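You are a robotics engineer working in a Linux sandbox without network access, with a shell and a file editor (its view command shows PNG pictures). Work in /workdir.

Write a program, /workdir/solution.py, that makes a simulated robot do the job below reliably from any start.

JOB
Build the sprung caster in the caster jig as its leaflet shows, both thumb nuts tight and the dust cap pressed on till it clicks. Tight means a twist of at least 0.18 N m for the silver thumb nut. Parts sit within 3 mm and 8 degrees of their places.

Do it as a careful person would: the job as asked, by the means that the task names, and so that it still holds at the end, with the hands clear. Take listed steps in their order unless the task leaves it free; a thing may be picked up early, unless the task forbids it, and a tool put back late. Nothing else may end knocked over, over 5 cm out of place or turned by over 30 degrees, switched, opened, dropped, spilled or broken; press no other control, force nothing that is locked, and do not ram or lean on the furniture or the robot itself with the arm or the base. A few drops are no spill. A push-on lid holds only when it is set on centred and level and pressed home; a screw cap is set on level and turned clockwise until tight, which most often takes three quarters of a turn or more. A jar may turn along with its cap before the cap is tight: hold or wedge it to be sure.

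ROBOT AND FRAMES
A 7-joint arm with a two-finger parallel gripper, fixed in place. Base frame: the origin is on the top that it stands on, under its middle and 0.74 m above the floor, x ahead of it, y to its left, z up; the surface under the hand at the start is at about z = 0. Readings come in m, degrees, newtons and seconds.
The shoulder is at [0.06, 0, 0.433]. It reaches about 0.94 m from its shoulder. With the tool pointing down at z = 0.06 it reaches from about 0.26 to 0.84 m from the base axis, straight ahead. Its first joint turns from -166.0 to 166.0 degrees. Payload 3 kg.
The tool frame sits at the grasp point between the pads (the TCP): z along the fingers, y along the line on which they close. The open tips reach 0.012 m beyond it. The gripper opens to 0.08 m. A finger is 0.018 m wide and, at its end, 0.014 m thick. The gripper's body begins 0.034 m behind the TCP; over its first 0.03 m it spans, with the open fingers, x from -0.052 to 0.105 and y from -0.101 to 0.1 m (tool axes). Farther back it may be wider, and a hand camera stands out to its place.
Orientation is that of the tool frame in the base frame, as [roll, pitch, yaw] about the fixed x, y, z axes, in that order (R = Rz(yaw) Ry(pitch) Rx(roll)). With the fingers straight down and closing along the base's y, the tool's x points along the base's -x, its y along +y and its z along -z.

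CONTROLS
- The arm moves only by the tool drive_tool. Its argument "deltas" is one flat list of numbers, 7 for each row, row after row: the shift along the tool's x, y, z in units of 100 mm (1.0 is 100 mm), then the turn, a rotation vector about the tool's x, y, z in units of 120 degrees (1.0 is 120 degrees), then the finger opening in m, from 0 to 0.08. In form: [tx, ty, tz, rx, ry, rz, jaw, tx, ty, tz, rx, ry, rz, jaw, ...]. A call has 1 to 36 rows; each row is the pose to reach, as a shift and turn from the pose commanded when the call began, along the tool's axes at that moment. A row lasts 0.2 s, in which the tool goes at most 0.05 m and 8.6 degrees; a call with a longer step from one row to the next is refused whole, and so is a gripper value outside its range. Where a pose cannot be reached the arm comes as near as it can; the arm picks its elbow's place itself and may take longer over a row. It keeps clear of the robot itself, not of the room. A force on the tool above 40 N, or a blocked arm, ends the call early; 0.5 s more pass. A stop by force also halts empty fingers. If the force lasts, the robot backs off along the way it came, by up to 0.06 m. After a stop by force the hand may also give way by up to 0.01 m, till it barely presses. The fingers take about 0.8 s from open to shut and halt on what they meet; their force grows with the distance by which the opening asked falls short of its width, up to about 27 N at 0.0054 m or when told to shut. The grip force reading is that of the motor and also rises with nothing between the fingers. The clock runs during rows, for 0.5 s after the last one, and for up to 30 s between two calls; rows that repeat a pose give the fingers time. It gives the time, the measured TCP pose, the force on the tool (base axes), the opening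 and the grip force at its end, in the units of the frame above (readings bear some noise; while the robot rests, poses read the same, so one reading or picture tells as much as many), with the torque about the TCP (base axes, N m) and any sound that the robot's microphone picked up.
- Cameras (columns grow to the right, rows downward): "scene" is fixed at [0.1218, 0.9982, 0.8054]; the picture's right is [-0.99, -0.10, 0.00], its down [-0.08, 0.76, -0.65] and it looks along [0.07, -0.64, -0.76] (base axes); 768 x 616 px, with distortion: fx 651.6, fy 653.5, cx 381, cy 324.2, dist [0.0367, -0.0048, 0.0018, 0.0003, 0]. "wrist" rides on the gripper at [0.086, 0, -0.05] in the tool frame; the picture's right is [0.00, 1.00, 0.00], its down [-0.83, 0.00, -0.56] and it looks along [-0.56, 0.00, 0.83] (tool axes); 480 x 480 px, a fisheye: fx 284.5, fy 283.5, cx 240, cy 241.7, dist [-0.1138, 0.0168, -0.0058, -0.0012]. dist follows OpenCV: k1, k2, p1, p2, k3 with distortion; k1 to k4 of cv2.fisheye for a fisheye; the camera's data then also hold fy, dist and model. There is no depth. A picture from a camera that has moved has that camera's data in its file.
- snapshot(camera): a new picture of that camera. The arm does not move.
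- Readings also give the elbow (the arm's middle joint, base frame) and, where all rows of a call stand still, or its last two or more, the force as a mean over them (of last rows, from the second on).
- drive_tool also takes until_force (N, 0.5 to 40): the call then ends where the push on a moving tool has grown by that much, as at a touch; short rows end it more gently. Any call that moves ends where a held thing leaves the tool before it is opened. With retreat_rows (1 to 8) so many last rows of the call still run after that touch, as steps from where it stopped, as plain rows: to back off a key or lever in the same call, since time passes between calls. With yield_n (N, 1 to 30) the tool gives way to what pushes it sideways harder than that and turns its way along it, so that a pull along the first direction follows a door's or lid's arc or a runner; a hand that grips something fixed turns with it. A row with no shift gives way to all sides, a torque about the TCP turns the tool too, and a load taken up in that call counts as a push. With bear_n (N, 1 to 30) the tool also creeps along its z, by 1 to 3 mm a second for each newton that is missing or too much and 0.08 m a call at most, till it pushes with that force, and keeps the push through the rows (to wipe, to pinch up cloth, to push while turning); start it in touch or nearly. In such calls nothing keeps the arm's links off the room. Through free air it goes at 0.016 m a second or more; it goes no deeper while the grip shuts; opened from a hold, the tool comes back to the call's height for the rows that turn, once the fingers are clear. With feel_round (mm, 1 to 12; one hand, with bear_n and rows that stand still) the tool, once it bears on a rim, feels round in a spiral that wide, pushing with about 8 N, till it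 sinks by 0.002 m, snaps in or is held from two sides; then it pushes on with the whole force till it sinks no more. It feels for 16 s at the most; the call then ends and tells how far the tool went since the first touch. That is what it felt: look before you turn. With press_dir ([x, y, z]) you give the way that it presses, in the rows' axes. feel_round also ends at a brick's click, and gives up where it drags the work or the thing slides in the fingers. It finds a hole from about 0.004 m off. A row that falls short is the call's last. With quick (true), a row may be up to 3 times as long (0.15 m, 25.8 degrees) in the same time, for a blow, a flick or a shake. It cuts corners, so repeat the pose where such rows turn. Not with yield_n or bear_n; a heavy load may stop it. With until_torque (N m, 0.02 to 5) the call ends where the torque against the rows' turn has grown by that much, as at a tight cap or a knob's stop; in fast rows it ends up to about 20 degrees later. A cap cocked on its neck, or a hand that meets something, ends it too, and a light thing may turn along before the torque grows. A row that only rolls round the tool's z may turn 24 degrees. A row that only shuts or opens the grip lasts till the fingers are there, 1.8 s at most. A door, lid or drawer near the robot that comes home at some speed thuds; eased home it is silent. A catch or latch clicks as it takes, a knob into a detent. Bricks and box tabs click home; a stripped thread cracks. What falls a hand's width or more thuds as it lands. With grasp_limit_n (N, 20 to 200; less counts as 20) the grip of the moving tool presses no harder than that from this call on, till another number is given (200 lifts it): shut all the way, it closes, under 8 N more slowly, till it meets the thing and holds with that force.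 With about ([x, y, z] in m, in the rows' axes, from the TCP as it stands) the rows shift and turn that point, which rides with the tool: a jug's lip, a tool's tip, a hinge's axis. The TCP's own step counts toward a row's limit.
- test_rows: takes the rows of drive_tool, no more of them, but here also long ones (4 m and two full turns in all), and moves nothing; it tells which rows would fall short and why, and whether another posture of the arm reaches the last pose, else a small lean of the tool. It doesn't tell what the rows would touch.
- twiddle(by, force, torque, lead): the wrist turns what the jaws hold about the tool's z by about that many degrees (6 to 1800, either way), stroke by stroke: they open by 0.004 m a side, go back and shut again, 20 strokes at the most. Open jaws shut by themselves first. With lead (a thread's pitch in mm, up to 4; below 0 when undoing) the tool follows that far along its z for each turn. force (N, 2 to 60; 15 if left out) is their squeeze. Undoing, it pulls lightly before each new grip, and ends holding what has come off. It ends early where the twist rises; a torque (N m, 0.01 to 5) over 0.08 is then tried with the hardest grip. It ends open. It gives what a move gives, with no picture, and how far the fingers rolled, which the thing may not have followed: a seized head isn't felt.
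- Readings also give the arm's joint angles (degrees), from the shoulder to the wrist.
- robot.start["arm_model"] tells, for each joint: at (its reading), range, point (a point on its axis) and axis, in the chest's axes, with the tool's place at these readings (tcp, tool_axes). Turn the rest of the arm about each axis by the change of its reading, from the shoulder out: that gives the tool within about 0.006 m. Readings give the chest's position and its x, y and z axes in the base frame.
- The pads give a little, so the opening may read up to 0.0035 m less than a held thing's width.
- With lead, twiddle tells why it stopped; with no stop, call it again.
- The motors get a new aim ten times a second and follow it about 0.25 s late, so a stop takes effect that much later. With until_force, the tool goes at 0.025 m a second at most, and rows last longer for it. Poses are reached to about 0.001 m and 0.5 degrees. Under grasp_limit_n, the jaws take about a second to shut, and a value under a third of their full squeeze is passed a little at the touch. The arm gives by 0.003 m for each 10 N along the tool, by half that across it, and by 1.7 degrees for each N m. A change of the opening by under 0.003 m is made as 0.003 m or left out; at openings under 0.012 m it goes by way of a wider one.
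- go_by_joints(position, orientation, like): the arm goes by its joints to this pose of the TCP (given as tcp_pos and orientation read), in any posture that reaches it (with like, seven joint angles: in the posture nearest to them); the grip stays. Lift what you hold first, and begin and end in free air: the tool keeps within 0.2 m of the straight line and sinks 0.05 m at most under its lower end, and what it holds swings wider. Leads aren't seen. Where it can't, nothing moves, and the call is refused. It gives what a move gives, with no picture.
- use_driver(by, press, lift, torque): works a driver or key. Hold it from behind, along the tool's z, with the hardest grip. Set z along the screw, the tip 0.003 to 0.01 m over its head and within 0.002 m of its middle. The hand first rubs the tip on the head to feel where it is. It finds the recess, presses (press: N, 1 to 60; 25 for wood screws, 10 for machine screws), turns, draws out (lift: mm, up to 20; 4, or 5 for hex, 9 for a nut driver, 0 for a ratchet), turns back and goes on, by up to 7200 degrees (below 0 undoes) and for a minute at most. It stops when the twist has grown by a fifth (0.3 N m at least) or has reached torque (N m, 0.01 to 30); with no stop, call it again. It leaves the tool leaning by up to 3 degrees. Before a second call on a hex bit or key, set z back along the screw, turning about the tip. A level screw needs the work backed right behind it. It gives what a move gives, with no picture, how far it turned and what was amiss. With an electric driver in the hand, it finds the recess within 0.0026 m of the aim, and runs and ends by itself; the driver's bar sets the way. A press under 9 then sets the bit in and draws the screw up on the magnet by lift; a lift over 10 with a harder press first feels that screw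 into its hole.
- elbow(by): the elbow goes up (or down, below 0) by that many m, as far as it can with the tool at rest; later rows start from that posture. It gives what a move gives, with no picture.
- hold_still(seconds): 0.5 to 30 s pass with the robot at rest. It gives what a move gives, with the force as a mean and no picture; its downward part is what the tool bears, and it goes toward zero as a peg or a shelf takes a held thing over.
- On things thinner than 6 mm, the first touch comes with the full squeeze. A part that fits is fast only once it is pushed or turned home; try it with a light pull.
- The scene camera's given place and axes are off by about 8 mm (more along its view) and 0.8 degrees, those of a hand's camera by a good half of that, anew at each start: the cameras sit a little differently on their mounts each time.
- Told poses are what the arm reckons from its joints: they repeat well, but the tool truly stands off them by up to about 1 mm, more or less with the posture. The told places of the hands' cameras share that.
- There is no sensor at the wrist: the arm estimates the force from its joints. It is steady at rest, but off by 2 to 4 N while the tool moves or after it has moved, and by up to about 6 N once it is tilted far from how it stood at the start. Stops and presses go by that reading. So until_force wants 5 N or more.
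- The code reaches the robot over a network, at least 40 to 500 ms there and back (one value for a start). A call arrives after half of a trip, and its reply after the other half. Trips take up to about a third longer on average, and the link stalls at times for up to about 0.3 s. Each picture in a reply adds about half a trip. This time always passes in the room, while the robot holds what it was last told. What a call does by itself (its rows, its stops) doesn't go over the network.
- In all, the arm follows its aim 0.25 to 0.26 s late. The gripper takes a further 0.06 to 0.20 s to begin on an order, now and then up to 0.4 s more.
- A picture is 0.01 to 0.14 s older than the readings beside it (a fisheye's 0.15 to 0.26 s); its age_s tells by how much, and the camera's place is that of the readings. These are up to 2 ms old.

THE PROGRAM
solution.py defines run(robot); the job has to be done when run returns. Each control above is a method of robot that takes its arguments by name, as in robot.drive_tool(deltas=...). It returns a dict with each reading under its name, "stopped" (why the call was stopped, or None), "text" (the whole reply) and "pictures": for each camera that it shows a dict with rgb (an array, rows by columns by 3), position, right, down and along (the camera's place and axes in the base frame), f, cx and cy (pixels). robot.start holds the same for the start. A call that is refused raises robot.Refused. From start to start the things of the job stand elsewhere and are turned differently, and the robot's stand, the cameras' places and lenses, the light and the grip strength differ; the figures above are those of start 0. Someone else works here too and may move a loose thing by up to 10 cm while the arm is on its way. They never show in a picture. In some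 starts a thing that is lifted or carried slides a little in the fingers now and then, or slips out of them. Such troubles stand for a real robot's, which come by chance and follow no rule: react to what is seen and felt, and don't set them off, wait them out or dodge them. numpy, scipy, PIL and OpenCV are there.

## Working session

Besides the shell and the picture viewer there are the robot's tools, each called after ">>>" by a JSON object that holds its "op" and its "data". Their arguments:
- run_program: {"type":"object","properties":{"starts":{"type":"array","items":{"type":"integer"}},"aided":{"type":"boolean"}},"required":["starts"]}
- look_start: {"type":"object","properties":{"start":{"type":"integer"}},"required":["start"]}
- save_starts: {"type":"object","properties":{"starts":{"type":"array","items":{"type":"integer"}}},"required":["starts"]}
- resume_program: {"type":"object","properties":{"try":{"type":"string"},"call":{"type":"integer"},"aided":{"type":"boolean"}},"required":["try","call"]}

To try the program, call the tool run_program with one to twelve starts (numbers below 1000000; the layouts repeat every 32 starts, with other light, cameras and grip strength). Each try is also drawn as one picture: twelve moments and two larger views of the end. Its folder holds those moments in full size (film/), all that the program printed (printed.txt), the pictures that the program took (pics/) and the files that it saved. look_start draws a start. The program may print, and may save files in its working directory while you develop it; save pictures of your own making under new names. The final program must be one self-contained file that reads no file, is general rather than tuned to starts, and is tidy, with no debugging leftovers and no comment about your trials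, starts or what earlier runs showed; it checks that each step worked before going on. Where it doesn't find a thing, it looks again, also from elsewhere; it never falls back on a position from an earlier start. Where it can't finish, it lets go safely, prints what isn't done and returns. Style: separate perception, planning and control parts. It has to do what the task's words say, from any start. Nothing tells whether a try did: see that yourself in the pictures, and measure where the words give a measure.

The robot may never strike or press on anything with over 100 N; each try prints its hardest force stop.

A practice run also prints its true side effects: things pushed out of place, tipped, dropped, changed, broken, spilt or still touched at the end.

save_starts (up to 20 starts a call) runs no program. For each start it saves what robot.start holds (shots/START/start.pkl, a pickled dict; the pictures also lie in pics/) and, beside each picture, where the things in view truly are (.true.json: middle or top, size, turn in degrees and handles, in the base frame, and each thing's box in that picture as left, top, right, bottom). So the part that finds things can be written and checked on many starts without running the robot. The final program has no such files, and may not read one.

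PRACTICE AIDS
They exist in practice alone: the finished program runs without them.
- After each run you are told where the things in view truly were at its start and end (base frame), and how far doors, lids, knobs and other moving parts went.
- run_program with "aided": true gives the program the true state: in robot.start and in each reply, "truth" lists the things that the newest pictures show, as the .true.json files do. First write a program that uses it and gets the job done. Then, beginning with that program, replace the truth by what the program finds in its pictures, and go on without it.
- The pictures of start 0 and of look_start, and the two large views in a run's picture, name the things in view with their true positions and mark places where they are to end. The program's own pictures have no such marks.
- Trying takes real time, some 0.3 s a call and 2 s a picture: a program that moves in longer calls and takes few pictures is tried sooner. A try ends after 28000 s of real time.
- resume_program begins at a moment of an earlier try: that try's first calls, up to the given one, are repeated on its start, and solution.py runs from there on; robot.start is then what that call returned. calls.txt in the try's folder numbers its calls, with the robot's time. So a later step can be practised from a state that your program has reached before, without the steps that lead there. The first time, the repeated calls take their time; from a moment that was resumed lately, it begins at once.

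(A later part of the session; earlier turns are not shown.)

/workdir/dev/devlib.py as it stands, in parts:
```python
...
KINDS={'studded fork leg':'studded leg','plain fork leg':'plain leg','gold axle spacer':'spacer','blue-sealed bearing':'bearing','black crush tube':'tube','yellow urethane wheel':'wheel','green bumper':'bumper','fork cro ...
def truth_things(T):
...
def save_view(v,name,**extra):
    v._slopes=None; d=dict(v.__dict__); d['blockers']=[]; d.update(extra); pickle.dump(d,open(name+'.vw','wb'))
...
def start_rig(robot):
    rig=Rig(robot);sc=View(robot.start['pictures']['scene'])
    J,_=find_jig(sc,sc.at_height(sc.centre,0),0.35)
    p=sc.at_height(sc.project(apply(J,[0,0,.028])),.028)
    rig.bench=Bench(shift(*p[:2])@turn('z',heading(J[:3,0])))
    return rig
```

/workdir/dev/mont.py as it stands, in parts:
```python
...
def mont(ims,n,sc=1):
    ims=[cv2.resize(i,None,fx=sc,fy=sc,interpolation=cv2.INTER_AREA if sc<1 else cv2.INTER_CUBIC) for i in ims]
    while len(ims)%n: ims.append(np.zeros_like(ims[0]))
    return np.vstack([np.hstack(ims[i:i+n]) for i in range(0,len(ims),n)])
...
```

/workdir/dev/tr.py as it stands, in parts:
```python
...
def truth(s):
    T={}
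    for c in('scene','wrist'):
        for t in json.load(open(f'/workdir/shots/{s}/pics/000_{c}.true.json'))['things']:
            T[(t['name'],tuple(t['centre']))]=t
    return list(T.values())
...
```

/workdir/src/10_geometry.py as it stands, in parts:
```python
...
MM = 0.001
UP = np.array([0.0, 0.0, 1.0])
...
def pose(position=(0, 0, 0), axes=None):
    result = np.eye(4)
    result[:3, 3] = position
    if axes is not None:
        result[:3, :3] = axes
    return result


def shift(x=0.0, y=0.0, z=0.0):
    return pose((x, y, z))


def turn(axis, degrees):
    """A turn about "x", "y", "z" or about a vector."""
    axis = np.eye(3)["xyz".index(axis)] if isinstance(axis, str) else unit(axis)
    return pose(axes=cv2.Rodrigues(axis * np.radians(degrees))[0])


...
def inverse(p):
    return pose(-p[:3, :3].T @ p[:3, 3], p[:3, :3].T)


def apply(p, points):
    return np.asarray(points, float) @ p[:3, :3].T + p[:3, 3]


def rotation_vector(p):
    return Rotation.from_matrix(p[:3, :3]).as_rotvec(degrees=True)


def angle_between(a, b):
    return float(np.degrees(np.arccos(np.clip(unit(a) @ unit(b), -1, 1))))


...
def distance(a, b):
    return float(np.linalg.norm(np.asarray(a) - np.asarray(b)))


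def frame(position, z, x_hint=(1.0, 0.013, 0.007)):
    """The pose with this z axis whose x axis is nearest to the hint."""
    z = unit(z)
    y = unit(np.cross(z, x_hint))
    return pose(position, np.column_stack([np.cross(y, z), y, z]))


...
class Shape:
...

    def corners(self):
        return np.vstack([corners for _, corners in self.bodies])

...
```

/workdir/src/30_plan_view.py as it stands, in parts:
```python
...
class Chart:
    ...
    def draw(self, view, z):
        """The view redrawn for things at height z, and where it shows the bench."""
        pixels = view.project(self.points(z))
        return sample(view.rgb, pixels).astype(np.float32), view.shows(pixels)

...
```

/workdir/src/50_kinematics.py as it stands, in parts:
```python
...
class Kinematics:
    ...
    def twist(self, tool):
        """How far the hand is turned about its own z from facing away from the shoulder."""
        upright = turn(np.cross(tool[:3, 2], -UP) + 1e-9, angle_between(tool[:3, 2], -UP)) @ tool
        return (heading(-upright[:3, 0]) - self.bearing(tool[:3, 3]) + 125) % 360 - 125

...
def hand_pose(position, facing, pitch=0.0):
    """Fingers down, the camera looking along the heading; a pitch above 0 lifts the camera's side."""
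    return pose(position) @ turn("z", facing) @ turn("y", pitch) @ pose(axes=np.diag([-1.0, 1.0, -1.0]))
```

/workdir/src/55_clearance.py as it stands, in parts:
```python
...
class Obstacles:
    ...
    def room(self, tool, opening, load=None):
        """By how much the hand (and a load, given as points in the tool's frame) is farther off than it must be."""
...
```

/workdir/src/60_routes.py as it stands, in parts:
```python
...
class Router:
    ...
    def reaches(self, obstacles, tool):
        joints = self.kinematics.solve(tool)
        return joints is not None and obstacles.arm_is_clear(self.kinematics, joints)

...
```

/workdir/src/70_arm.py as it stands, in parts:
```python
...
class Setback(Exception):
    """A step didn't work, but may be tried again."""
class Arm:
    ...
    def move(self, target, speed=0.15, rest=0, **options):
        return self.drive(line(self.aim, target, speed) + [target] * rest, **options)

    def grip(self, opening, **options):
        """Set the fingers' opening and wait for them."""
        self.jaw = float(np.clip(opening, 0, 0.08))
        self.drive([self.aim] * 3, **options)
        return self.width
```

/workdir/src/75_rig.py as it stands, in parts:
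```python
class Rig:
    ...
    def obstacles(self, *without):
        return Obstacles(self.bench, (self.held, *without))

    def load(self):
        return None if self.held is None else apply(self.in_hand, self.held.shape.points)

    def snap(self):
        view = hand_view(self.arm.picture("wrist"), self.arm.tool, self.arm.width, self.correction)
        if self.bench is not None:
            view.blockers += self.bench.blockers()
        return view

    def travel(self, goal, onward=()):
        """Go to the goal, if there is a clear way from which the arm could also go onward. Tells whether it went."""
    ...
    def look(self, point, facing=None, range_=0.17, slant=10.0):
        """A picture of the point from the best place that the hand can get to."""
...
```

```bash
cd /workdir && cat dev/tr.py dev/show.py dev/mont.py dev/rect.py; ls shots/10 runs runs/010_start10; python3 -c "
import json,glob
for f in glob.glob('shots/10/**/*.true.json',recursive=True)+glob.glob('pics/*10*scene*.true.json')[:1]:
    print(f); d=json.load(open(f)); print(json.dumps(d)[:3500])
"
```

```text
import json,pickle,numpy as np
def truth(s):
    T={}
    for c in('scene','wrist'):
        for t in json.load(open(f'/workdir/shots/{s}/pics/000_{c}.true.json'))['things']:
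            T[(t['name'],tuple(t['centre']))]=t
    return list(T.values())
if __name__=='__main__':
  from collections import defaultdict
  D=defaultdict(list)
  for s in range(32):
    for t in truth(s): D[t['name']].append((s,t))
  for n in ['studded fork leg','yellow urethane wheel','green bumper','narrow caster kitting board','caster leaflet']:
    print(n,len(D[n]))
    print('  '+'; '.join(f"{s}:{t['centre'][0]:.2f},{t['centre'][1]:.2f},{t['centre'][2]:.3f} y{t['yaw']:.0f} t{t['tilt']}" for s,t in D[n]))
  for n in D: print(n,len(D[n]),D[n][0][1]['size'],sorted(set((t['centre'][2],t['tilt']) for s,t in D[n])))
import sys; sys.path.insert(0,'/workdir/dev')
from base import *
from mont import mont
# usage: show.py dir ncols scale [crop x0,y0,x1,y1] names...
d=sys.argv[1];n=int(sys.argv[2]);sc=float(sys.argv[3]);names=sys.argv[4:];crop=None
if ',' in names[0]: crop=list(map(int,names[0].split(',')));names=names[1:]
ims=[]
for k in names:
    f=f'{d}/{k}'
    if k.endswith('.png'): im=cv2.imread(f)
    else:
        P=pickle.load(open(f+'.pkl','rb'))['pictures']; im=list(P.values())[0]['rgb'][:,:,::-1].copy()
    if crop: im=im[crop[1]:crop[3],crop[0]:crop[2]].copy()
    im=(255*(im/255.)**0.75).astype(np.uint8)
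    im=cv2.resize(im,None,fx=sc,fy=sc,interpolation=cv2.INTER_AREA if sc<1 else cv2.INTER_CUBIC)
    cv2.putText(im,k,(5,15),0,0.5,(0,255,255),1); ims.append(im)
cv2.imwrite('/workdir/dev/v.png',mont(ims,n))
import pickle,sys,numpy as np,cv2
def mont(ims,n,sc=1):
    ims=[cv2.resize(i,None,fx=sc,fy=sc,interpolation=cv2.INTER_AREA if sc<1 else cv2.INTER_CUBIC) for i in ims]
    while len(ims)%n: ims.append(np.zeros_like(ims[0]))
    return np.vstack([np.hstack(ims[i:i+n]) for i in range(0,len(ims),n)])
if __name__=='__main__':
  for k in range(4):
    ims=[]
    for s in range(8*k,8*k+8):
        d=pickle.load(open(f'shots/{s}/start.pkl','rb'))
        im=d['pictures']['scene']['rgb'][:,:,::-1].copy()
        cv2.putText(im,str(s),(10,40),0,1.2,(0,255,255),2)
        ims.append(im)
    cv2.imwrite(f'dev/m{k}.png',mont(ims,3,0.7))
from lib import *
CORR,JIG=pickle.load(open('/workdir/dev/cal3.pkl','rb'))
def rect(v,P,w,h,res=0.2,grid=10):
    X,Y=np.meshgrid((np.arange(w)-w/2)*res*MM,-(np.arange(h)-h/2)*res*MM)
    im=sample(v.rgb,v.project(apply(P,np.stack([X,Y,0*X],-1))),cv2.INTER_CUBIC)[:,:,::-1]
    im=(255*(im/255.)**0.7).astype(np.uint8).copy();g=int(grid/res)
    for x in range(w//2%g,w,g):
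        for y in range(h//2%g,h,g): cv2.circle(im,(x,y),2 if (x==w//2 or y==h//2) else 1,(0,255,0),-1)
    return im
L=lambda n:lv(f'/workdir/runs/005_start3/{n}.pkl',CORR)
if __name__=='__main__':
    ims=[rect(L('leg0'),pose([0.537,0.357,0.006])@turn('z',29),600,400),rect(L('plain0'),pose([0.309,-0.114,0.024])@turn('z',-106),600,400),
    rect(L('crown0'),pose([0.376,-0.13,0.05])@turn('z',-106),600,400),rect(L('barrel0'),pose([0.455,-0.13,0.026])@turn('z',-106),600,400)]
    f=[cv2.resize((255*(L(f'fing{k}').rgb[300:420,x:x+180,::-1]/255.)**.6).astype(np.uint8),(600,400),interpolation=cv2.INTER_CUBIC) for k,x in((3,150),(0,30))]
    cv2.imwrite('v.png',mont(ims+f,2))
runs:
003_start3
004_start3
005_start3
006_start3
007_start3
008_start3
009_start3
010_start10

runs/010_start10:
cal.pkl
cal0.vw
cal1.vw
cal2.vw
cal3.vw
cal4.vw
cal5.vw
cal6.vw
calls.txt
film
film.png
pics
printed.txt
solution.py

shots/10:
pics
start.pkl
shots/10/pics/000_wrist.true.json
{"time_s": 0.0, "things": [{"name": "studded fork leg", "centre": [0.446, 0.293, 0.032], "size": [0.098, 0.056, 0.063], "yaw": -78.0, "tilt": 0, "foot_top_z": [0.0, 0.063], "box": [385, 110, 456, 168]}, {"name": "plain fork leg", "centre": [0.316, -0.051, 0.021], "size": [0.098, 0.056, 0.006], "yaw": -122.0, "tilt": 0, "foot_top_z": [0.018, 0.024], "box": [131, -5, 219, 53]}, {"name": "gold axle spacer", "centre": [0.678, 0.404, 0.022], "size": [0.014, 0.014, 0.008], "yaw": -123.0, "tilt": 0, "foot_top_z": [0.018, 0.026], "box": [427, 259, 434, 267]}, {"name": "blue-sealed bearing", "centre": [0.737, 0.366, 0.022], "size": [0.021, 0.021, 0.007], "yaw": -123.0, "tilt": 0, "foot_top_z": [0.018, 0.025], "box": [402, 281, 412, 292]}, {"name": "gold axle spacer", "centre": [0.648, 0.358, 0.022], "size": [0.014, 0.014, 0.008],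 "yaw": -123.0, "tilt": 0, "foot_top_z": [0.018, 0.026], "box": [416, 246, 424, 256]}, {"name": "blue-sealed bearing", "centre": [0.707, 0.32, 0.022], "size": [0.021, 0.021, 0.007], "yaw": -123.0, "tilt": 0, "foot_top_z": [0.018, 0.025], "box": [390, 271, 400, 282]}, {"name": "black crush tube", "centre": [0.534, 0.328, 0.023], "size": [0.013, 0.013, 0.01], "yaw": -123.0, "tilt": 0, "foot_top_z": [0.018, 0.028], "box": [422, 188, 431, 199]}, {"name": "yellow urethane wheel", "centre": [0.589, 0.115, 0.015], "size": [0.057, 0.057, 0.03], "yaw": 1.0, "tilt": 0, "foot_top_z": [0.0, 0.03], "box": [280, 193, 322, 235]}, {"name": "green bumper", "centre": [0.485, 0.004, 0.02], "size": [0.021, 0.021, 0.039], "yaw": 164.0, "tilt": 0, "foot_top_z": [0.0, 0.039], "box": [210, 131, 231, 155]}, {"name": "fork crown", "centre": [0.376, -0.085, 0.03], "size": [0.04, 0.03, 0.104], "yaw": 79.0, "tilt": 90, "foot_top_z": [0.01, 0.05], "box": [99, 39, 193, 104]}, {"name": "stem barrel", "centre": [0.467, -0.082, 0.026], "size": [0.031, 0.031, 0.036], "yaw": -137.0, "tilt": 90, "foot_top_z": [0.01, 0.041], "box": [133, 114, 172, 152]}, {"name": "silver thumb nut", "centre": [0.716, 0.163, 0.008], "size": [0.025, 0.025, 0.016], "yaw": -154.0, "tilt": 0, "foot_top_z": [0.0, 0.016], "box": [310, 272, 326, 287]}, {"name": "silver thumb nut", "centre": [0.252, 0.119, 0.008], "size": [0.025, 0.025, 0.016], "yaw": 91.0, "tilt": 0, "foot_top_z": [0.0, 0.016], "box": [299, -14, 328, 5]}, {"name": "black dust cap", "centre": [0.435, -0.132, 0.026], "size": [0.031, 0.031, 0.018], "yaw": 64.0, "tilt": 90, "foot_top_z": [0.01, 0.041], "box": [103, 101, 130, 131]}, {"name": "caster leaflet", "centre": [0.707, -0.118, 0.133], "size": [0.42, 0.193, 0.265], "yaw": -136.0, "tilt": 0, "foot_top_z": [0.0, 0.265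], "box": [-22, 141, 275, 448]}, {"name": "narrow caster kitting board", "centre": [0.375, -0.088, 0.012], "size": [0.17, 0.23, 0.023], "yaw": -122.0, "tilt": 0, "foot_top_z": [0.0, 0.023], "box": [60, -21, 262, 177]}]}
shots/10/pics/000_scene.true.json
{"time_s": 0.0, "things": [{"name": "studded fork leg", "centre": [0.446, 0.293, 0.032], "size": [0.098, 0.056, 0.063], "yaw": -78.0, "tilt": 0, "foot_top_z": [0.0, 0.063], "box": [373, 400, 445, 490]}, {"name": "plain fork leg", "centre": [0.316, -0.051, 0.021], "size": [0.098, 0.056, 0.006], "yaw": -122.0, "tilt": 0, "foot_top_z": [0.018, 0.024], "box": [414, 259, 452, 296]}, {"name": "gold axle spacer", "centre": [0.678, 0.404, 0.022], "size": [0.014, 0.014, 0.008], "yaw": -123.0, "tilt": 0, "foot_top_z": [0.018, 0.026], "box": [189, 564, 207, 583]}, {"name": "blue-sealed bearing", "centre": [0.737, 0.366, 0.022], "size": [0.021, 0.021, 0.007], "yaw": -123.0, "tilt": 0, "foot_top_z": [0.018, 0.025], "box": [118, 543, 144, 566]}, {"name": "gold axle spacer", "centre": [0.648, 0.358, 0.022], "size": [0.014, 0.014, 0.008], "yaw": -123.0, "tilt": 0, "foot_top_z": [0.018, 0.026], "box": [219, 519, 236, 537]}, {"name": "blue-sealed bearing", "centre": [0.707, 0.32, 0.022], "size": [0.021, 0.021, 0.007], "yaw": -123.0, "tilt": 0, "foot_top_z": [0.018, 0.025], "box": [151, 501, 175, 522]}, {"name": "black crush tube", "centre": [0.534, 0.328, 0.023], "size": [0.013, 0.013, 0.01], "yaw": -123.0, "tilt": 0, "foot_top_z": [0.018, 0.028], "box": [330, 476, 344, 492]}, {"name": "yellow urethane wheel", "centre": [0.589, 0.115, 0.015], "size": [0.057, 0.057, 0.03], "yaw": 1.0, "tilt": 0, "foot_top_z": [0.0, 0.03], "box": [233, 355, 281, 396]}, {"name": "green bumper", "centre": [0.485, 0.004, 0.02], "size": [0.021, 0.021, 0.039], "yaw":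 164.0, "tilt": 0, "foot_top_z": [0.0, 0.039], "box": [313, 297, 330, 328]}, {"name": "fork crown", "centre": [0.376, -0.085, 0.03], "size": [0.04, 0.03, 0.104], "yaw": 79.0, "tilt": 90, "foot_top_z": [0.01, 0.05], "box": [364, 247, 395, 295]}, {"name": "stem barrel", "centre": [0.467, -0.082, 0.026], "size": [0.031, 0.031, 0.036], "yaw": -137.0, "tilt": 90, "foot_top_z": [0.01, 0.041], "box": [308, 262, 336, 292]}, {"name": "silver thumb nut", "centre": [0.716, 0.163, 0.008], "size": [0.025, 0.025, 0.016], "yaw": -154.0, "tilt": 0, "foot_top_z": [0.0, 0.016], "box": [138, 410, 163, 431]}, {"name": "silver thumb nut", "centre": [0.252, 0.119, 0.008], "size": [0.025, 0.025, 0.016], "yaw": 91.0, "tilt": 0, "foot_top_z": [0.0, 0.016], "box": [502, 333, 523, 351]}, {"name": "black dust cap", "centre": [0.435, -0.132, 0.026], "size": [0.031, 0.031, 0.018], "yaw": 64.0, "tilt": 90, "foot_top_z": [0.01, 0.041], "box": [325, 247, 347, 270]}, {"name": "caster leaflet", "centre": [0.707, -0.118, 0.133], "size": [0.42, 0.193, 0.265], "yaw": -136.0, "tilt": 0, "foot_top_z": [0.0, 0.265], "box": [-28, 71, 295, 389]}, {"name": "narrow caster kitting board", "centre": [0.375, -0.088, 0.012], "size": [0.17, 0.23, 0.023], "yaw": -122.0, "tilt": 0, "foot_top_z": [0.0, 0.023], "box": [290, 241, 469, 324]}]}
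```

>>> {"op": "look_start", "data": {"start": 10}}

```text
clock: 0.0
tcp_pos: [0.4848, 0.0268, 0.3175]
orientation: [180.0, 0.1, -179.9]
wrist_force: [0.0, 0.0, 0.0]
moment: [0.0, 0.0, 0.0]
gripper_width: 0.0801
gripper_force: 0.1
joint angles: [2.5, -10.7, 1.2, 149.5, 0.3, 41.1, 3.3]
elbow: [0.0822, 0.0029, 0.759]
chest position: [0.0001, 0.0001, 0.4329]
chest axes: [[1.0, 0.0, 0.0], [0.0, 1.0, 0.0], [0.0, 0.0, 1.0]]
pictures: runs/011_start10/pics/000_scene.png, runs/011_start10/pics/000_wrist.png
```

View /workdir/runs/011_start10/pics/000_scene.png

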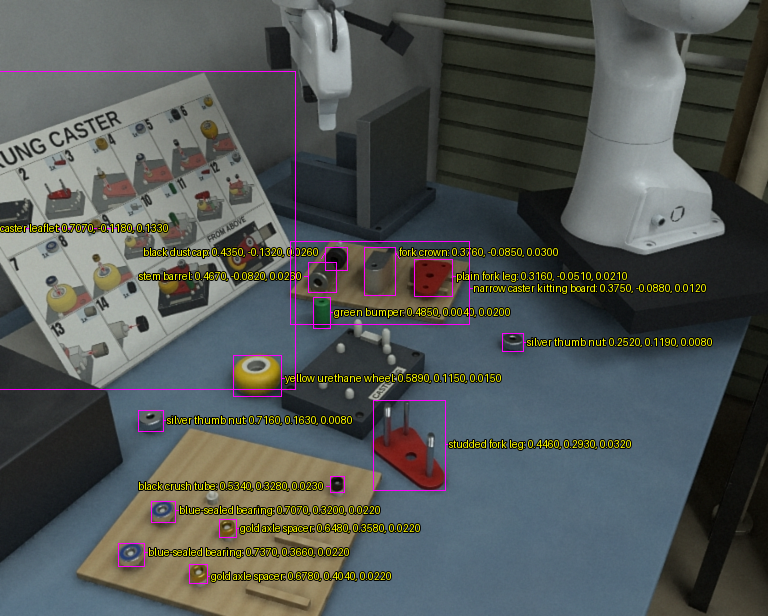

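View /workdir/runs/011_start10/pics/000_wrist.png

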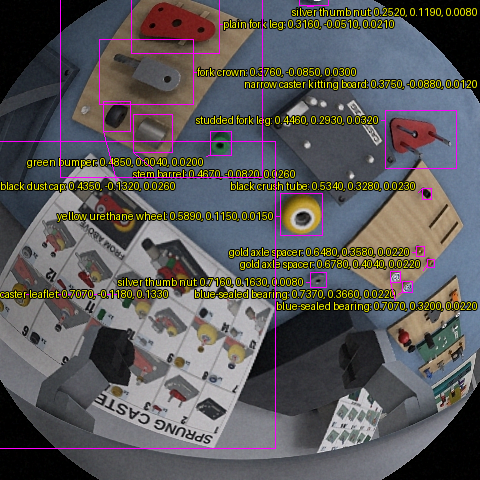

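```bash
cd /workdir && head -c 1500 runs/010_start10/calls.txt; cat runs/010_start10/printed.txt; python3 - <<'E'
import pickle,numpy as np
d=pickle.load(open('shots/10/start.pkl','rb'))
print(d.keys()); print(d['text'][:600])
E
```

```text
1 0.6 s test_rows
2 2.9 s drive_tool
3 3.1 s snapshot
4 3.4 s test_rows
5 6.2 s drive_tool
6 6.4 s snapshot
7 6.8 s test_rows
8 8.8 s drive_tool
9 9.0 s snapshot
10 9.3 s test_rows
11 12.2 s drive_tool
12 12.4 s snapshot
13 12.7 s test_rows
14 15.0 s drive_tool
15 15.2 s snapshot
16 15.5 s test_rows
17 18.4 s drive_tool
18 18.6 s snapshot
19 18.9 s test_rows
20 21.2 s drive_tool
21 21.4 s snapshot
22 22.8 s test_rows
7 [ 0.8001 -1.8545  6.6784] [-0.2872  0.1801 -0.4583] [474.606  152.4582  -0.3876] -135.1690540599658 29.650464296340942
[ 0.0435 -0.0976 -0.0922] 0.79
[ 0.1888  0.3251 -0.0367] 0.87
[ 0.0317 -0.2214 -0.1678] 0.86
[-0.1049 -0.1256  0.1162] 0.8
[-0.0097  0.0288 -0.0419] 0.82
[-0.1448  0.0441  0.1172] 0.84
[ 0.1946  0.1698 -0.0255] 0.81
every row is in reach
dict_keys(['stopped', 'text', 'clock', 'tcp_pos', 'orientation', 'wrist_force', 'moment', 'gripper_width', 'gripper_force', 'joint angles', 'elbow', 'chest position', 'chest axes', 'pictures', 'arm_model'])
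clock: 0.0
tcp_pos: [0.4848, 0.0268, 0.3175]
orientation: [180.0, 0.1, -179.9]
wrist_force: [0.0, 0.0, 0.0]
moment: [0.0, 0.0, 0.0]
gripper_width: 0.0801
gripper_force: 0.1
joint angles: [2.5, -10.7, 1.2, 149.5, 0.3, 41.1, 3.3]
elbow: [0.0822, 0.0029, 0.759]
chest position: [0.0001, 0.0001, 0.4329]
chest axes: [[1.0, 0.0, 0.0], [0.0, 1.0, 0.0], [0.0, 0.0, 1.0]]
```

```bash
cd /workdir && python3 - <<'E'
import re
p='src/10_geometry.py'; s=open(p).read()
s=s.replace('''    def corners(self):
''','''    def add(self, other, at):
        """Take in another shape at that pose."""
        self.points = np.vstack([self.points, apply(at, other.points)])
        self.spans = np.vstack([self.spans, other.spans @ at[:3, :3].T])
        self.faces = np.vstack([self.faces, other.faces @ at[:3, :3].T])
        self.outline_weight = np.append(self.outline_weight, other.outline_weight)
        self.crease_weight = np.append(self.crease_weight, other.crease_weight)
        for planes, corners in other.bodies:
            normals = planes[:, :3] @ at[:3, :3].T
            self.bodies.append((np.column_stack([normals, planes[:, 3] + normals @ at[:3, 3]]), apply(at, corners)))
        return self

    def corners(self):
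''')
open(p,'w').write(s)
E
cat > src/45_seats.py <<'E'


# =============================================================================
# The leaflet: which part goes where, in which order
# =============================================================================

class Seat:
    """A part's place on the thing that takes it.

    The part comes in against the direction "way" (in the host's axes), first meets its stud "lead" mm
    before it is home, and may be let go up to "drop" mm short, to slide down by itself.
    """

    def __init__(self, name, kind, host, place, lead, drop=0.0, way=UP):
        self.name, self.kind, self.host, self.way = name, kind, host, np.array(way, float)
        self.place = pose(np.array(place) * MM) @ (np.eye(4) if self.way[2] else ALONG_X)
        self.lead, self.drop = lead * MM, drop * MM


SEATS = [
    Seat("studded leg", "studded leg", "jig", (-30.2, -1.4, JIG_TOP), 9),
    Seat("lower spacer", "spacer", "studded leg", (*AXLE, 10), 57, 40),
    Seat("lower bearing", "bearing", "studded leg", (*AXLE, 17.5), 49, 35),
    Seat("crush tube", "tube", "studded leg", (*AXLE, 26), 42, 25),
    Seat("wheel", "wheel", "studded leg", (*AXLE, 26), 52),
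    Seat("upper bearing", "bearing", "studded leg", (*AXLE, 34.5), 32, 18),
    Seat("upper spacer", "spacer", "studded leg", (*AXLE, 42), 25, 12),
    Seat("crown", "crown", "studded leg", (*PIVOT, 6), 57),
    Seat("bumper", "bumper", "studded leg", (*PIN, 25.3), 45.5, 15),
    Seat("plain leg", "plain leg", "studded leg", (*AXLE, 46), 17),
    Seat("axle nut", "nut", "studded leg", (*AXLE, 60), 11),
    Seat("pivot nut", "nut", "studded leg", (*PIVOT, 60), 11),
    Seat("barrel", "barrel", "crown", (61, 0, STEM_HEIGHT), 46, way=(1, 0, 0)),
    Seat("dust cap", "cap", "crown", (88, 0, STEM_HEIGHT), 10, way=(1, 0, 0)),
]
E
cat > src/65_grips.py <<'E'


# =============================================================================
# Planning: how to take hold of a part
# =============================================================================

# For round parts: the width, the height on the axis where the pads meet it, and how far that spot
# may lie beyond the TCP, the best first (mm).
ROUND_GRIPS = {
    "spacer": (14.2, 0, (6, 8)), "bearing": (21.2, 0, (6, 8)), "tube": (12.5, 0, (6, 8)),
    "wheel": (57.4, 0, (5, 7)), "bumper": (21.2, 8, (2, 6)), "nut": (25.2, 3, (5, 7)),
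    "barrel": (31.4, 0, (3, 6)), "cap": (31.2, -1, (3, 6)),
}
# For the others: the width, the spot between the pads, the heading of the line they close on, the depths.
FLAT_GRIPS = {
    "studded leg": [(72.2, (31.1, 8.6, 42), 15.5, (0, 8)), (34.5, (65.1, 4.1, 38), 101.6, (0, 5))],
    "plain leg": [(46.0, (27.0, 2.3, 3), 94.8, (6, 8))],
    "crown": [(30.0, (22, 0, 28), 90, (0, 5))],
}


class Grip:
    """A way to hold a part: the tool's pose in the part's frame."""

    def __init__(self, tool, width, cost, style):
        self.tool, self.width, self.cost, self.style = tool, width * MM, cost, style

    def opening(self, margin=0.007):
        return min(self.width + 2 * margin, 0.08)


def grips(kind):
    """Every grip on this kind of part. Grips of one style differ only by a turn about a round part's axis."""
    if kind in ROUND_GRIPS:
        width, height, depths = ROUND_GRIPS[kind]
        spots = [(width, (0, 0, height), closing, depths, 0) for closing in range(0, 360, 15)]
        pitches = range(-165, 181, 15)
    else:
        spots = [(width, spot, closing + flip, depths, rank + flip / 1000)
                 for rank, (width, spot, closing, depths) in enumerate(FLAT_GRIPS[kind]) for flip in (0, 180)]
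        pitches = range(-45, 46, 15)
    return [Grip(hand_pose(np.array(spot) * MM, closing - 90, pitch) @ shift(z=-depth * MM), width,
                 rank + 0.3 * order, (rank, pitch, depth))
            for width, spot, closing, depths, rank in spots for pitch in pitches for order, depth in enumerate(depths)]


def levelled(where):
    """The same pose of a round part, turned about its axis so that its y axis is level."""
    return frame(where[:3, 3], where[:3, 2], UP + (0.001, 0, 0))
E
cat > dev/harness.py <<'E'
from devlib import *
import os
class Counted:
    def __init__(s,robot,n=0):
        s._r=robot; s.n=n; s.start=robot.start; s.Refused=robot.Refused; s.truth={}; s.verbose=False; s._see(robot.start)
    def _see(s,r):
        if r.get('truth'): s.last_truth=r['truth']
    def __getattr__(s,name):
        if name.startswith('_') or name=='last_truth': raise AttributeError(name)
        f=getattr(s._r,name)
        def g(**k):
            s.n+=1; r=f(**k); s._see(r)
            if s.verbose and name not in('snapshot','test_rows'):
                t=r['text'].split('\n'); t=[l for l in t if not l.startswith(('tcp_pos','orientation','joint','elbow','chest','wrist_force','moment','gripper_','clock','truth'))]
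                print(f"  [{s.n}] {name} F={np.round(r['wrist_force'],1)} w={r['gripper_width']*1000:.1f} {' | '.join(t)[:260]}")
            return r
        return g
def checkpoint(obj,rig,tag):
    robot=rig.arm.robot; rig.arm.robot=None
    try: pickle.dump((robot.n,obj),open(f'ck_{tag}.pkl','wb'))
    finally: rig.arm.robot=robot
    print('checkpoint',tag,'call',robot.n)
def p6(P): return f"{np.round(P[:3,3]*1000,2)} {np.round(rotation_vector(P),2)}"
E
cat > solution.py <<'E'
import sys; sys.path.insert(0,'/workdir/dev')
from harness import *
def tru(robot,kind,near):
    c=[t for t in getattr(robot,'last_truth',[]) if KINDS.get(t['name'])==kind]
    return min(c,key=lambda t:distance(t['centre'],near)) if c else None
def host_pose(b,seat):
    return b.jig if seat.host=='jig' else b.all(seat.host,True)[0].pose
def pick(rig,thing,seat,R):
    arm=rig.arm;b=rig.bench
    v1=rig.look(thing.middle)
    rnd=thing.kind in ROUND_GRIPS
    q,s=fit(thing.shape,[v1],thing.pose,(.005,.005,.001,.5,.5,.001 if rnd else 4),(10,8,6,4,3,2,2));print(' look',p6(inverse(thing.pose)@q),round(s,2));thing.pose=levelled(q) if rnd else q
    ob=rig.obstacles(thing); target=host_pose(b,seat)@seat.place
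    G=[g for g in grips(thing.kind) if angle_between((thing.pose@g.tool)[:3,2],-UP)<8]
    kin=arm.kinematics
    G.sort(key=lambda g:g.cost+abs(kin.twist(thing.pose@g.tool)-20)/300)
    for g in G:
        T=thing.pose@g.tool
        if ob.room(T,g.opening())<0 or not rig.router.reaches(ob,T): continue
        best=None
        for spin in (range(0,360,15) if rnd else [0]):
            for d in np.arange(0,seat.drop+1e-6,0.002):
                P=pose(host_pose(b,seat)[:3,:3]@seat.way*d)@target@turn('z',spin)@g.tool
                if angle_between(P[:3,2],-UP)>10: break
                r=ob.room(P,g.opening(0.003))
                if r>=0:
                    c=d/0.02-min(r,.004)/.004+abs(kin.twist(P)-20)/200
                    if (best is None or c<best[0]) and rig.router.reaches(ob,P): best=(c,spin,d,P)
                    break
        if best: break
    else: raise Setback('no grip')
    print(' grip',g.style,'twist',kin.twist(T).__round__(),'place',best[1:3],kin.twist(best[3]).__round__())
    H=pose(UP*0.05)@T
    arm.jaw=0.08
    assert rig.travel(H)
    v2=rig.snap()
    q,s=fit(thing.shape,[v1,v2],thing.pose,(.005,.005,.001,.5,.5,.001 if rnd else 4));print(' hover',p6(inverse(thing.pose)@q),round(s,2),q[:3,3]*1000,tru(R,thing.kind,q[:3,3]));thing.pose=q
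    T=q@g.tool; arm.jaw=g.opening()
    arm.move(pose(UP*.03)@T,rest=1)
    stop=arm.move(T,0.025,rest=2,until_force=10)
    v3=rig.snap()
    q,s=fit(thing.shape,[v1,v2,v3],thing.pose,(.005,.005,.001,.5,.5,.001 if rnd else 4));print(' at',stop,p6(inverse(thing.pose)@q),round(s,2),'arm err',p6(inverse(T)@arm.tool));thing.pose=q
    ih=inverse(arm.tool)@q
    w=arm.grip(0)
    print(' width',w*1000,arm.reading['gripper_force'],'pre',p6(g.tool@ih))
    spot=apply(g.tool,[0,0,0]); ih=shift(y=-apply(ih,spot)[1])@ih
    rig.held,rig.in_hand=thing,ih
    arm.move(pose(UP*.02)@T,0.04); arm.move(H,rest=2)
    for k,v in enumerate((v1,v2,v3)): save_view(v,f'{seat.name}_{k}'.replace(' ','_'))
    IM.extend(draw(v,[(thing.shape,q)],size=100 if rnd else 240,sc=2.4 if rnd else 1) for v in (v1,v2,v3))
    return g,best
IM=[]
def place(rig,thing,seat,g,best,R):
    arm=rig.arm;b=rig.bench;rnd=thing.kind in ROUND_GRIPS
    _,spin,d,P=best
    way=host_pose(b,seat)[:3,:3]@seat.way
    def tool(dist): return pose(way*dist)@host_pose(b,seat)@seat.place@turn('z',spin)@inverse(rig.in_hand)
    assert rig.travel(tool(seat.lead+0.012))
    v=rig.snap(); save_view(v,f'{seat.name}_3'.replace(' ','_'),opening=arm.width,in_hand=rig.in_hand)
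    q,s=fit(thing.shape,[v],arm.tool@rig.in_hand,(.002,.002,.002,3,3,.001 if rnd else 3))
    print(' in hand',p6(inverse(arm.tool)@q@inverse(rig.in_hand)),'shift',(inverse(arm.tool)@q-rig.in_hand)[:3,3]*1000,round(s,2),'F',arm.force)
    IM.append(draw(v,[(thing.shape,arm.tool@rig.in_hand)],size=100 if rnd else 240,sc=2.4 if rnd else 1))
    arm.move(tool(seat.lead+0.002),0.03,rest=1)
    print(' arm err',(arm.tool-arm.aim)[:3,3]*1000)
    R.verbose=True
    stop=arm.move(tool(seat.lead-0.005),0.004,until_force=8)
    def gap():
        e=(arm.tool@rig.in_hand)[:3,3]-(host_pose(b,seat)@seat.place)[:3,3]; return e@way*1000,np.round((e-way*(e@way))*1000,2)
    print(' engage',stop,gap())
    if not stop:
        if seat.lead-0.005>d+0.004: stop=arm.move(tool(d+0.003),0.01,until_force=10); print(' down',stop,gap())
        if not stop: stop=arm.move(tool(d if d else -0.002),0.004,until_force=8); print(' home',stop,gap())
    if stop and gap()[0]>d*1000+3:
        raise Setback('stuck')
    arm.grip(g.opening(0.003)); R.verbose=False
    arm.move(pose(UP*.02)@arm.aim,0.04); arm.jaw=0.08; arm.move(pose(UP*.05)@arm.aim,rest=2)
    rig.held=None; thing.fitted=True; thing.pose=host_pose(b,seat)@seat.place
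    v=rig.snap(); v.blockers+=[(t.shape,t.pose) for t in b.things if t.fitted and t is not thing]
    q,s=fit(thing.shape,[v],thing.pose,(.002,.002,.002,.001,.001,.001 if rnd else 2))
    save_view(v,f'{seat.name}_4'.replace(' ','_'))
    print(' verify',p6(inverse(thing.pose)@q),round(s,2),thing.middle*1000,tru(R,thing.kind,thing.middle))
    if not rnd: thing.pose=q
    IM.append(draw(v,[(thing.shape,thing.pose)],size=100 if rnd else 240,sc=2.4 if rnd else 1))
def run(robot):
    R=Counted(robot)
    rig=start_rig(R)
    import tr
    rig.bench.things=truth_things(tr.truth(10))
    rig.correction,rig.bench.jig=pickle.load(open('/workdir/runs/010_start10/cal.pkl','rb'))
    try:
        for seat in SEATS[:10]:
            print('==',seat.name)
            thing=rig.bench.all(seat.kind)[0]
            g,best=pick(rig,thing,seat,R)
            checkpoint((rig,thing,g,best),rig,'held_'+seat.name.replace(' ','_'))
            place(rig,thing,seat,g,best,R)
            checkpoint(rig,rig,seat.name.replace(' ','_'))
    finally:
        cv2.imwrite('mont.png',mont(IM,5))
E
```

```text
(no output)
```

>>> {"op": "run_program", "data": {"starts": [10], "aided": true}}

```text
start 10: the program ran to its end; ended at 324 s after 230 calls; force stops 0; side effects: none; picture: runs/012_start10/film.png
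truly, at the start (base frame, m): studded fork leg middle [0.446, 0.293, 0.032], turned -78.0 degrees; plain fork leg middle [0.316, -0.051, 0.021], turned -122.0 degrees; gold axle spacer middle [0.678, 0.404, 0.022], turned -123.0 degrees; blue-sealed bearing middle [0.737, 0.366, 0.022], turned -123.0 degrees; gold axle spacer middle [0.648, 0.358, 0.022], turned -123.0 degrees; blue-sealed bearing middle [0.707, 0.32, 0.022], turned -123.0 degrees; black crush tube middle [0.534, 0.328, 0.023], turned -123.0 degrees; yellow urethane wheel middle [0.589, 0.115, 0.015], turned 1.0 degrees; green bumper middle [0.485, 0.004, 0.02], turned 164.0 degrees; fork crown middle [0.376, -0.085, 0.03], turned 79.0 degrees; stem barrel middle [0.467, -0.082, 0.026], turned -137.0 degrees; silver thumb nut middle [0.716, 0.163, 0.008], turned -154.0 degrees; silver thumb nut middle [0.252, 0.119, 0.008], turned 91.0 degrees; black dust cap middle [0.435, -0.132, 0.026], turned 64.0 degrees; caster leaflet middle [0.707, -0.118, 0.133], turned -136.0 degrees; narrow caster kitting board middle [0.375, -0.088, 0.012], turned -122.0 degrees
truly, at the end (base frame, m): studded fork leg middle [0.477, 0.148, 0.06], turned -136.0 degrees; plain fork leg middle [0.477, 0.148, 0.077], turned -136.0 degrees; yellow urethane wheel middle [0.495, 0.174, 0.054], turned 48.0 degrees; green bumper middle [0.44, 0.134, 0.054], turned 69.0 degrees; fork crown middle [0.437, 0.093, 0.054], turned -134.0 degrees; stem barrel middle [0.467, -0.082, 0.026], turned -163.0 degrees; silver thumb nut middle [0.716, 0.163, 0.008], turned -154.0 degrees; silver thumb nut middle [0.252, 0.119, 0.008], turned 91.0 degrees; wide caster kitting board middle [0.635, 0.337, 0.012], turned -123.0 degrees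; narrow caster kitting board middle [0.375, -0.088, 0.012], turned -122.0 degrees; caster leaflet middle [0.707, -0.118, 0.133], turned -136.0 degrees
n hand [-0.37 -0.18 -0.48] [-0.26 -3.34 -0.  ] shift [-0.9533 -0.1317 -0.536 ] 0.63 F [-0.3 -0.3 -0.3]
 arm err [ 0.1036 -0.7556  0.1265]
  [201] drive_tool F=[ 0.   0.1 -0.9] w=21.3 
 engage None (np.float64(40.227537840451625), array([ 0.01, -0.27, -0.  ]))
  [202] drive_tool F=[-1.6  0.3  0.6] w=21.3 
 down None (np.float64(4.827537846490241), array([ 0.01, -0.37, -0.  ]))
  [203] drive_tool F=[-0.6  0.1 -0.8] w=21.3 
 home None (np.float64(2.427537840451861), array([ 0.01, -0.27, -0.  ]))
  [204] drive_tool F=[-0.7  0.  -0.6] w=27.3 mean force: [-0.59, 0.12, -0.73]
 verify [ 0.65 -1.18  1.72] [ 0.  0. -0.] 0.65 [440.6665 133.9788  52.8469] {'name': 'green bumper', 'centre': [0.44, 0.134, 0.054], 'size': [0.021, 0.021, 0.039], 'yaw': 69.0, 'tilt': 0, 'foot_top_z': [0.034, 0.073]}
checkpoint bumper call 207
== plain leg
 look [0.08 1.38 0.05] [0.2  0.03 0.19] 0.92
 grip (0.18, 0, 6) twist 73 place (0, np.float64(0.0)) 29
 hover [ 0.43 -0.14 -0.48] [0.03 0.47 0.04] 0.75 [329.3433 -21.6068  17.5681] {'name': 'plain fork leg', 'centre': [0.316, -0.051, 0.021], 'size': [0.098, 0.056, 0.006], 'yaw': -122.0, 'tilt': 0, 'foot_top_z': [0.018, 0.024]}
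 at None [ 0.12  0.08 -0.01] [ 0.4  -0.09 -0.19] 0.71 arm err [ 0.75 -0.03 -0.17] [ 0.03 -0.12  0.04]
 width 46.300000000000004 31.0 pre [-0.6  -0.03 -0.24] [ 0.39 -0.21 -0.14]
checkpoint held_plain_leg call 219
 in hand [-0.11 -0.44 -0.23] [-0.35  0.25  0.02] shift [-0.0747 -0.3899 -0.1143] 0.7 F [-1. -1. -1.]
 arm err [-0.3234 -0.1181 -0.0637]
  [224] drive_tool F=[-0.7 -0.6 -0.4] w=46.3 
 engage None (np.float64(12.265264346344441), array([-0.16, -0.52, -0.  ]))
  [225] drive_tool F=[-1.9 -0.9 -1.4] w=46.3 
 down None (np.float64(3.2652643252737112), array([ 0.14, -0.62, -0.  ]))
  [226] drive_tool F=[-2.6 -0.4  1.3] w=46.3 stopped in row 7: the force on the tool changed by as much as was asked; the commanded pose now lies on the row's line, as far along as the tool got
 home stopped in row 7: the force on the tool changed by as much as was asked; the commanded pose now lies on the row's line, as far along as the tool got (np.float64(0.06526434034852124), array([ 0.04, -0.72, -0.  ]))
  [227] drive_tool F=[-2.   0.   0.3] w=52.5 mean force: [-2.14, -0.25, 0.34]
 verify [0.12 1.21 0.24] [ 0.   -0.   -0.03] 0.72 [476.8987 148.4521  76.5469] {'name': 'plain fork leg', 'centre': [0.477, 0.148, 0.077], 'size': [0.098, 0.056, 0.006], 'yaw': -136.0, 'tilt': 1, 'foot_top_z': [0.073, 0.081]}
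checkpoint plain_leg call 230
```

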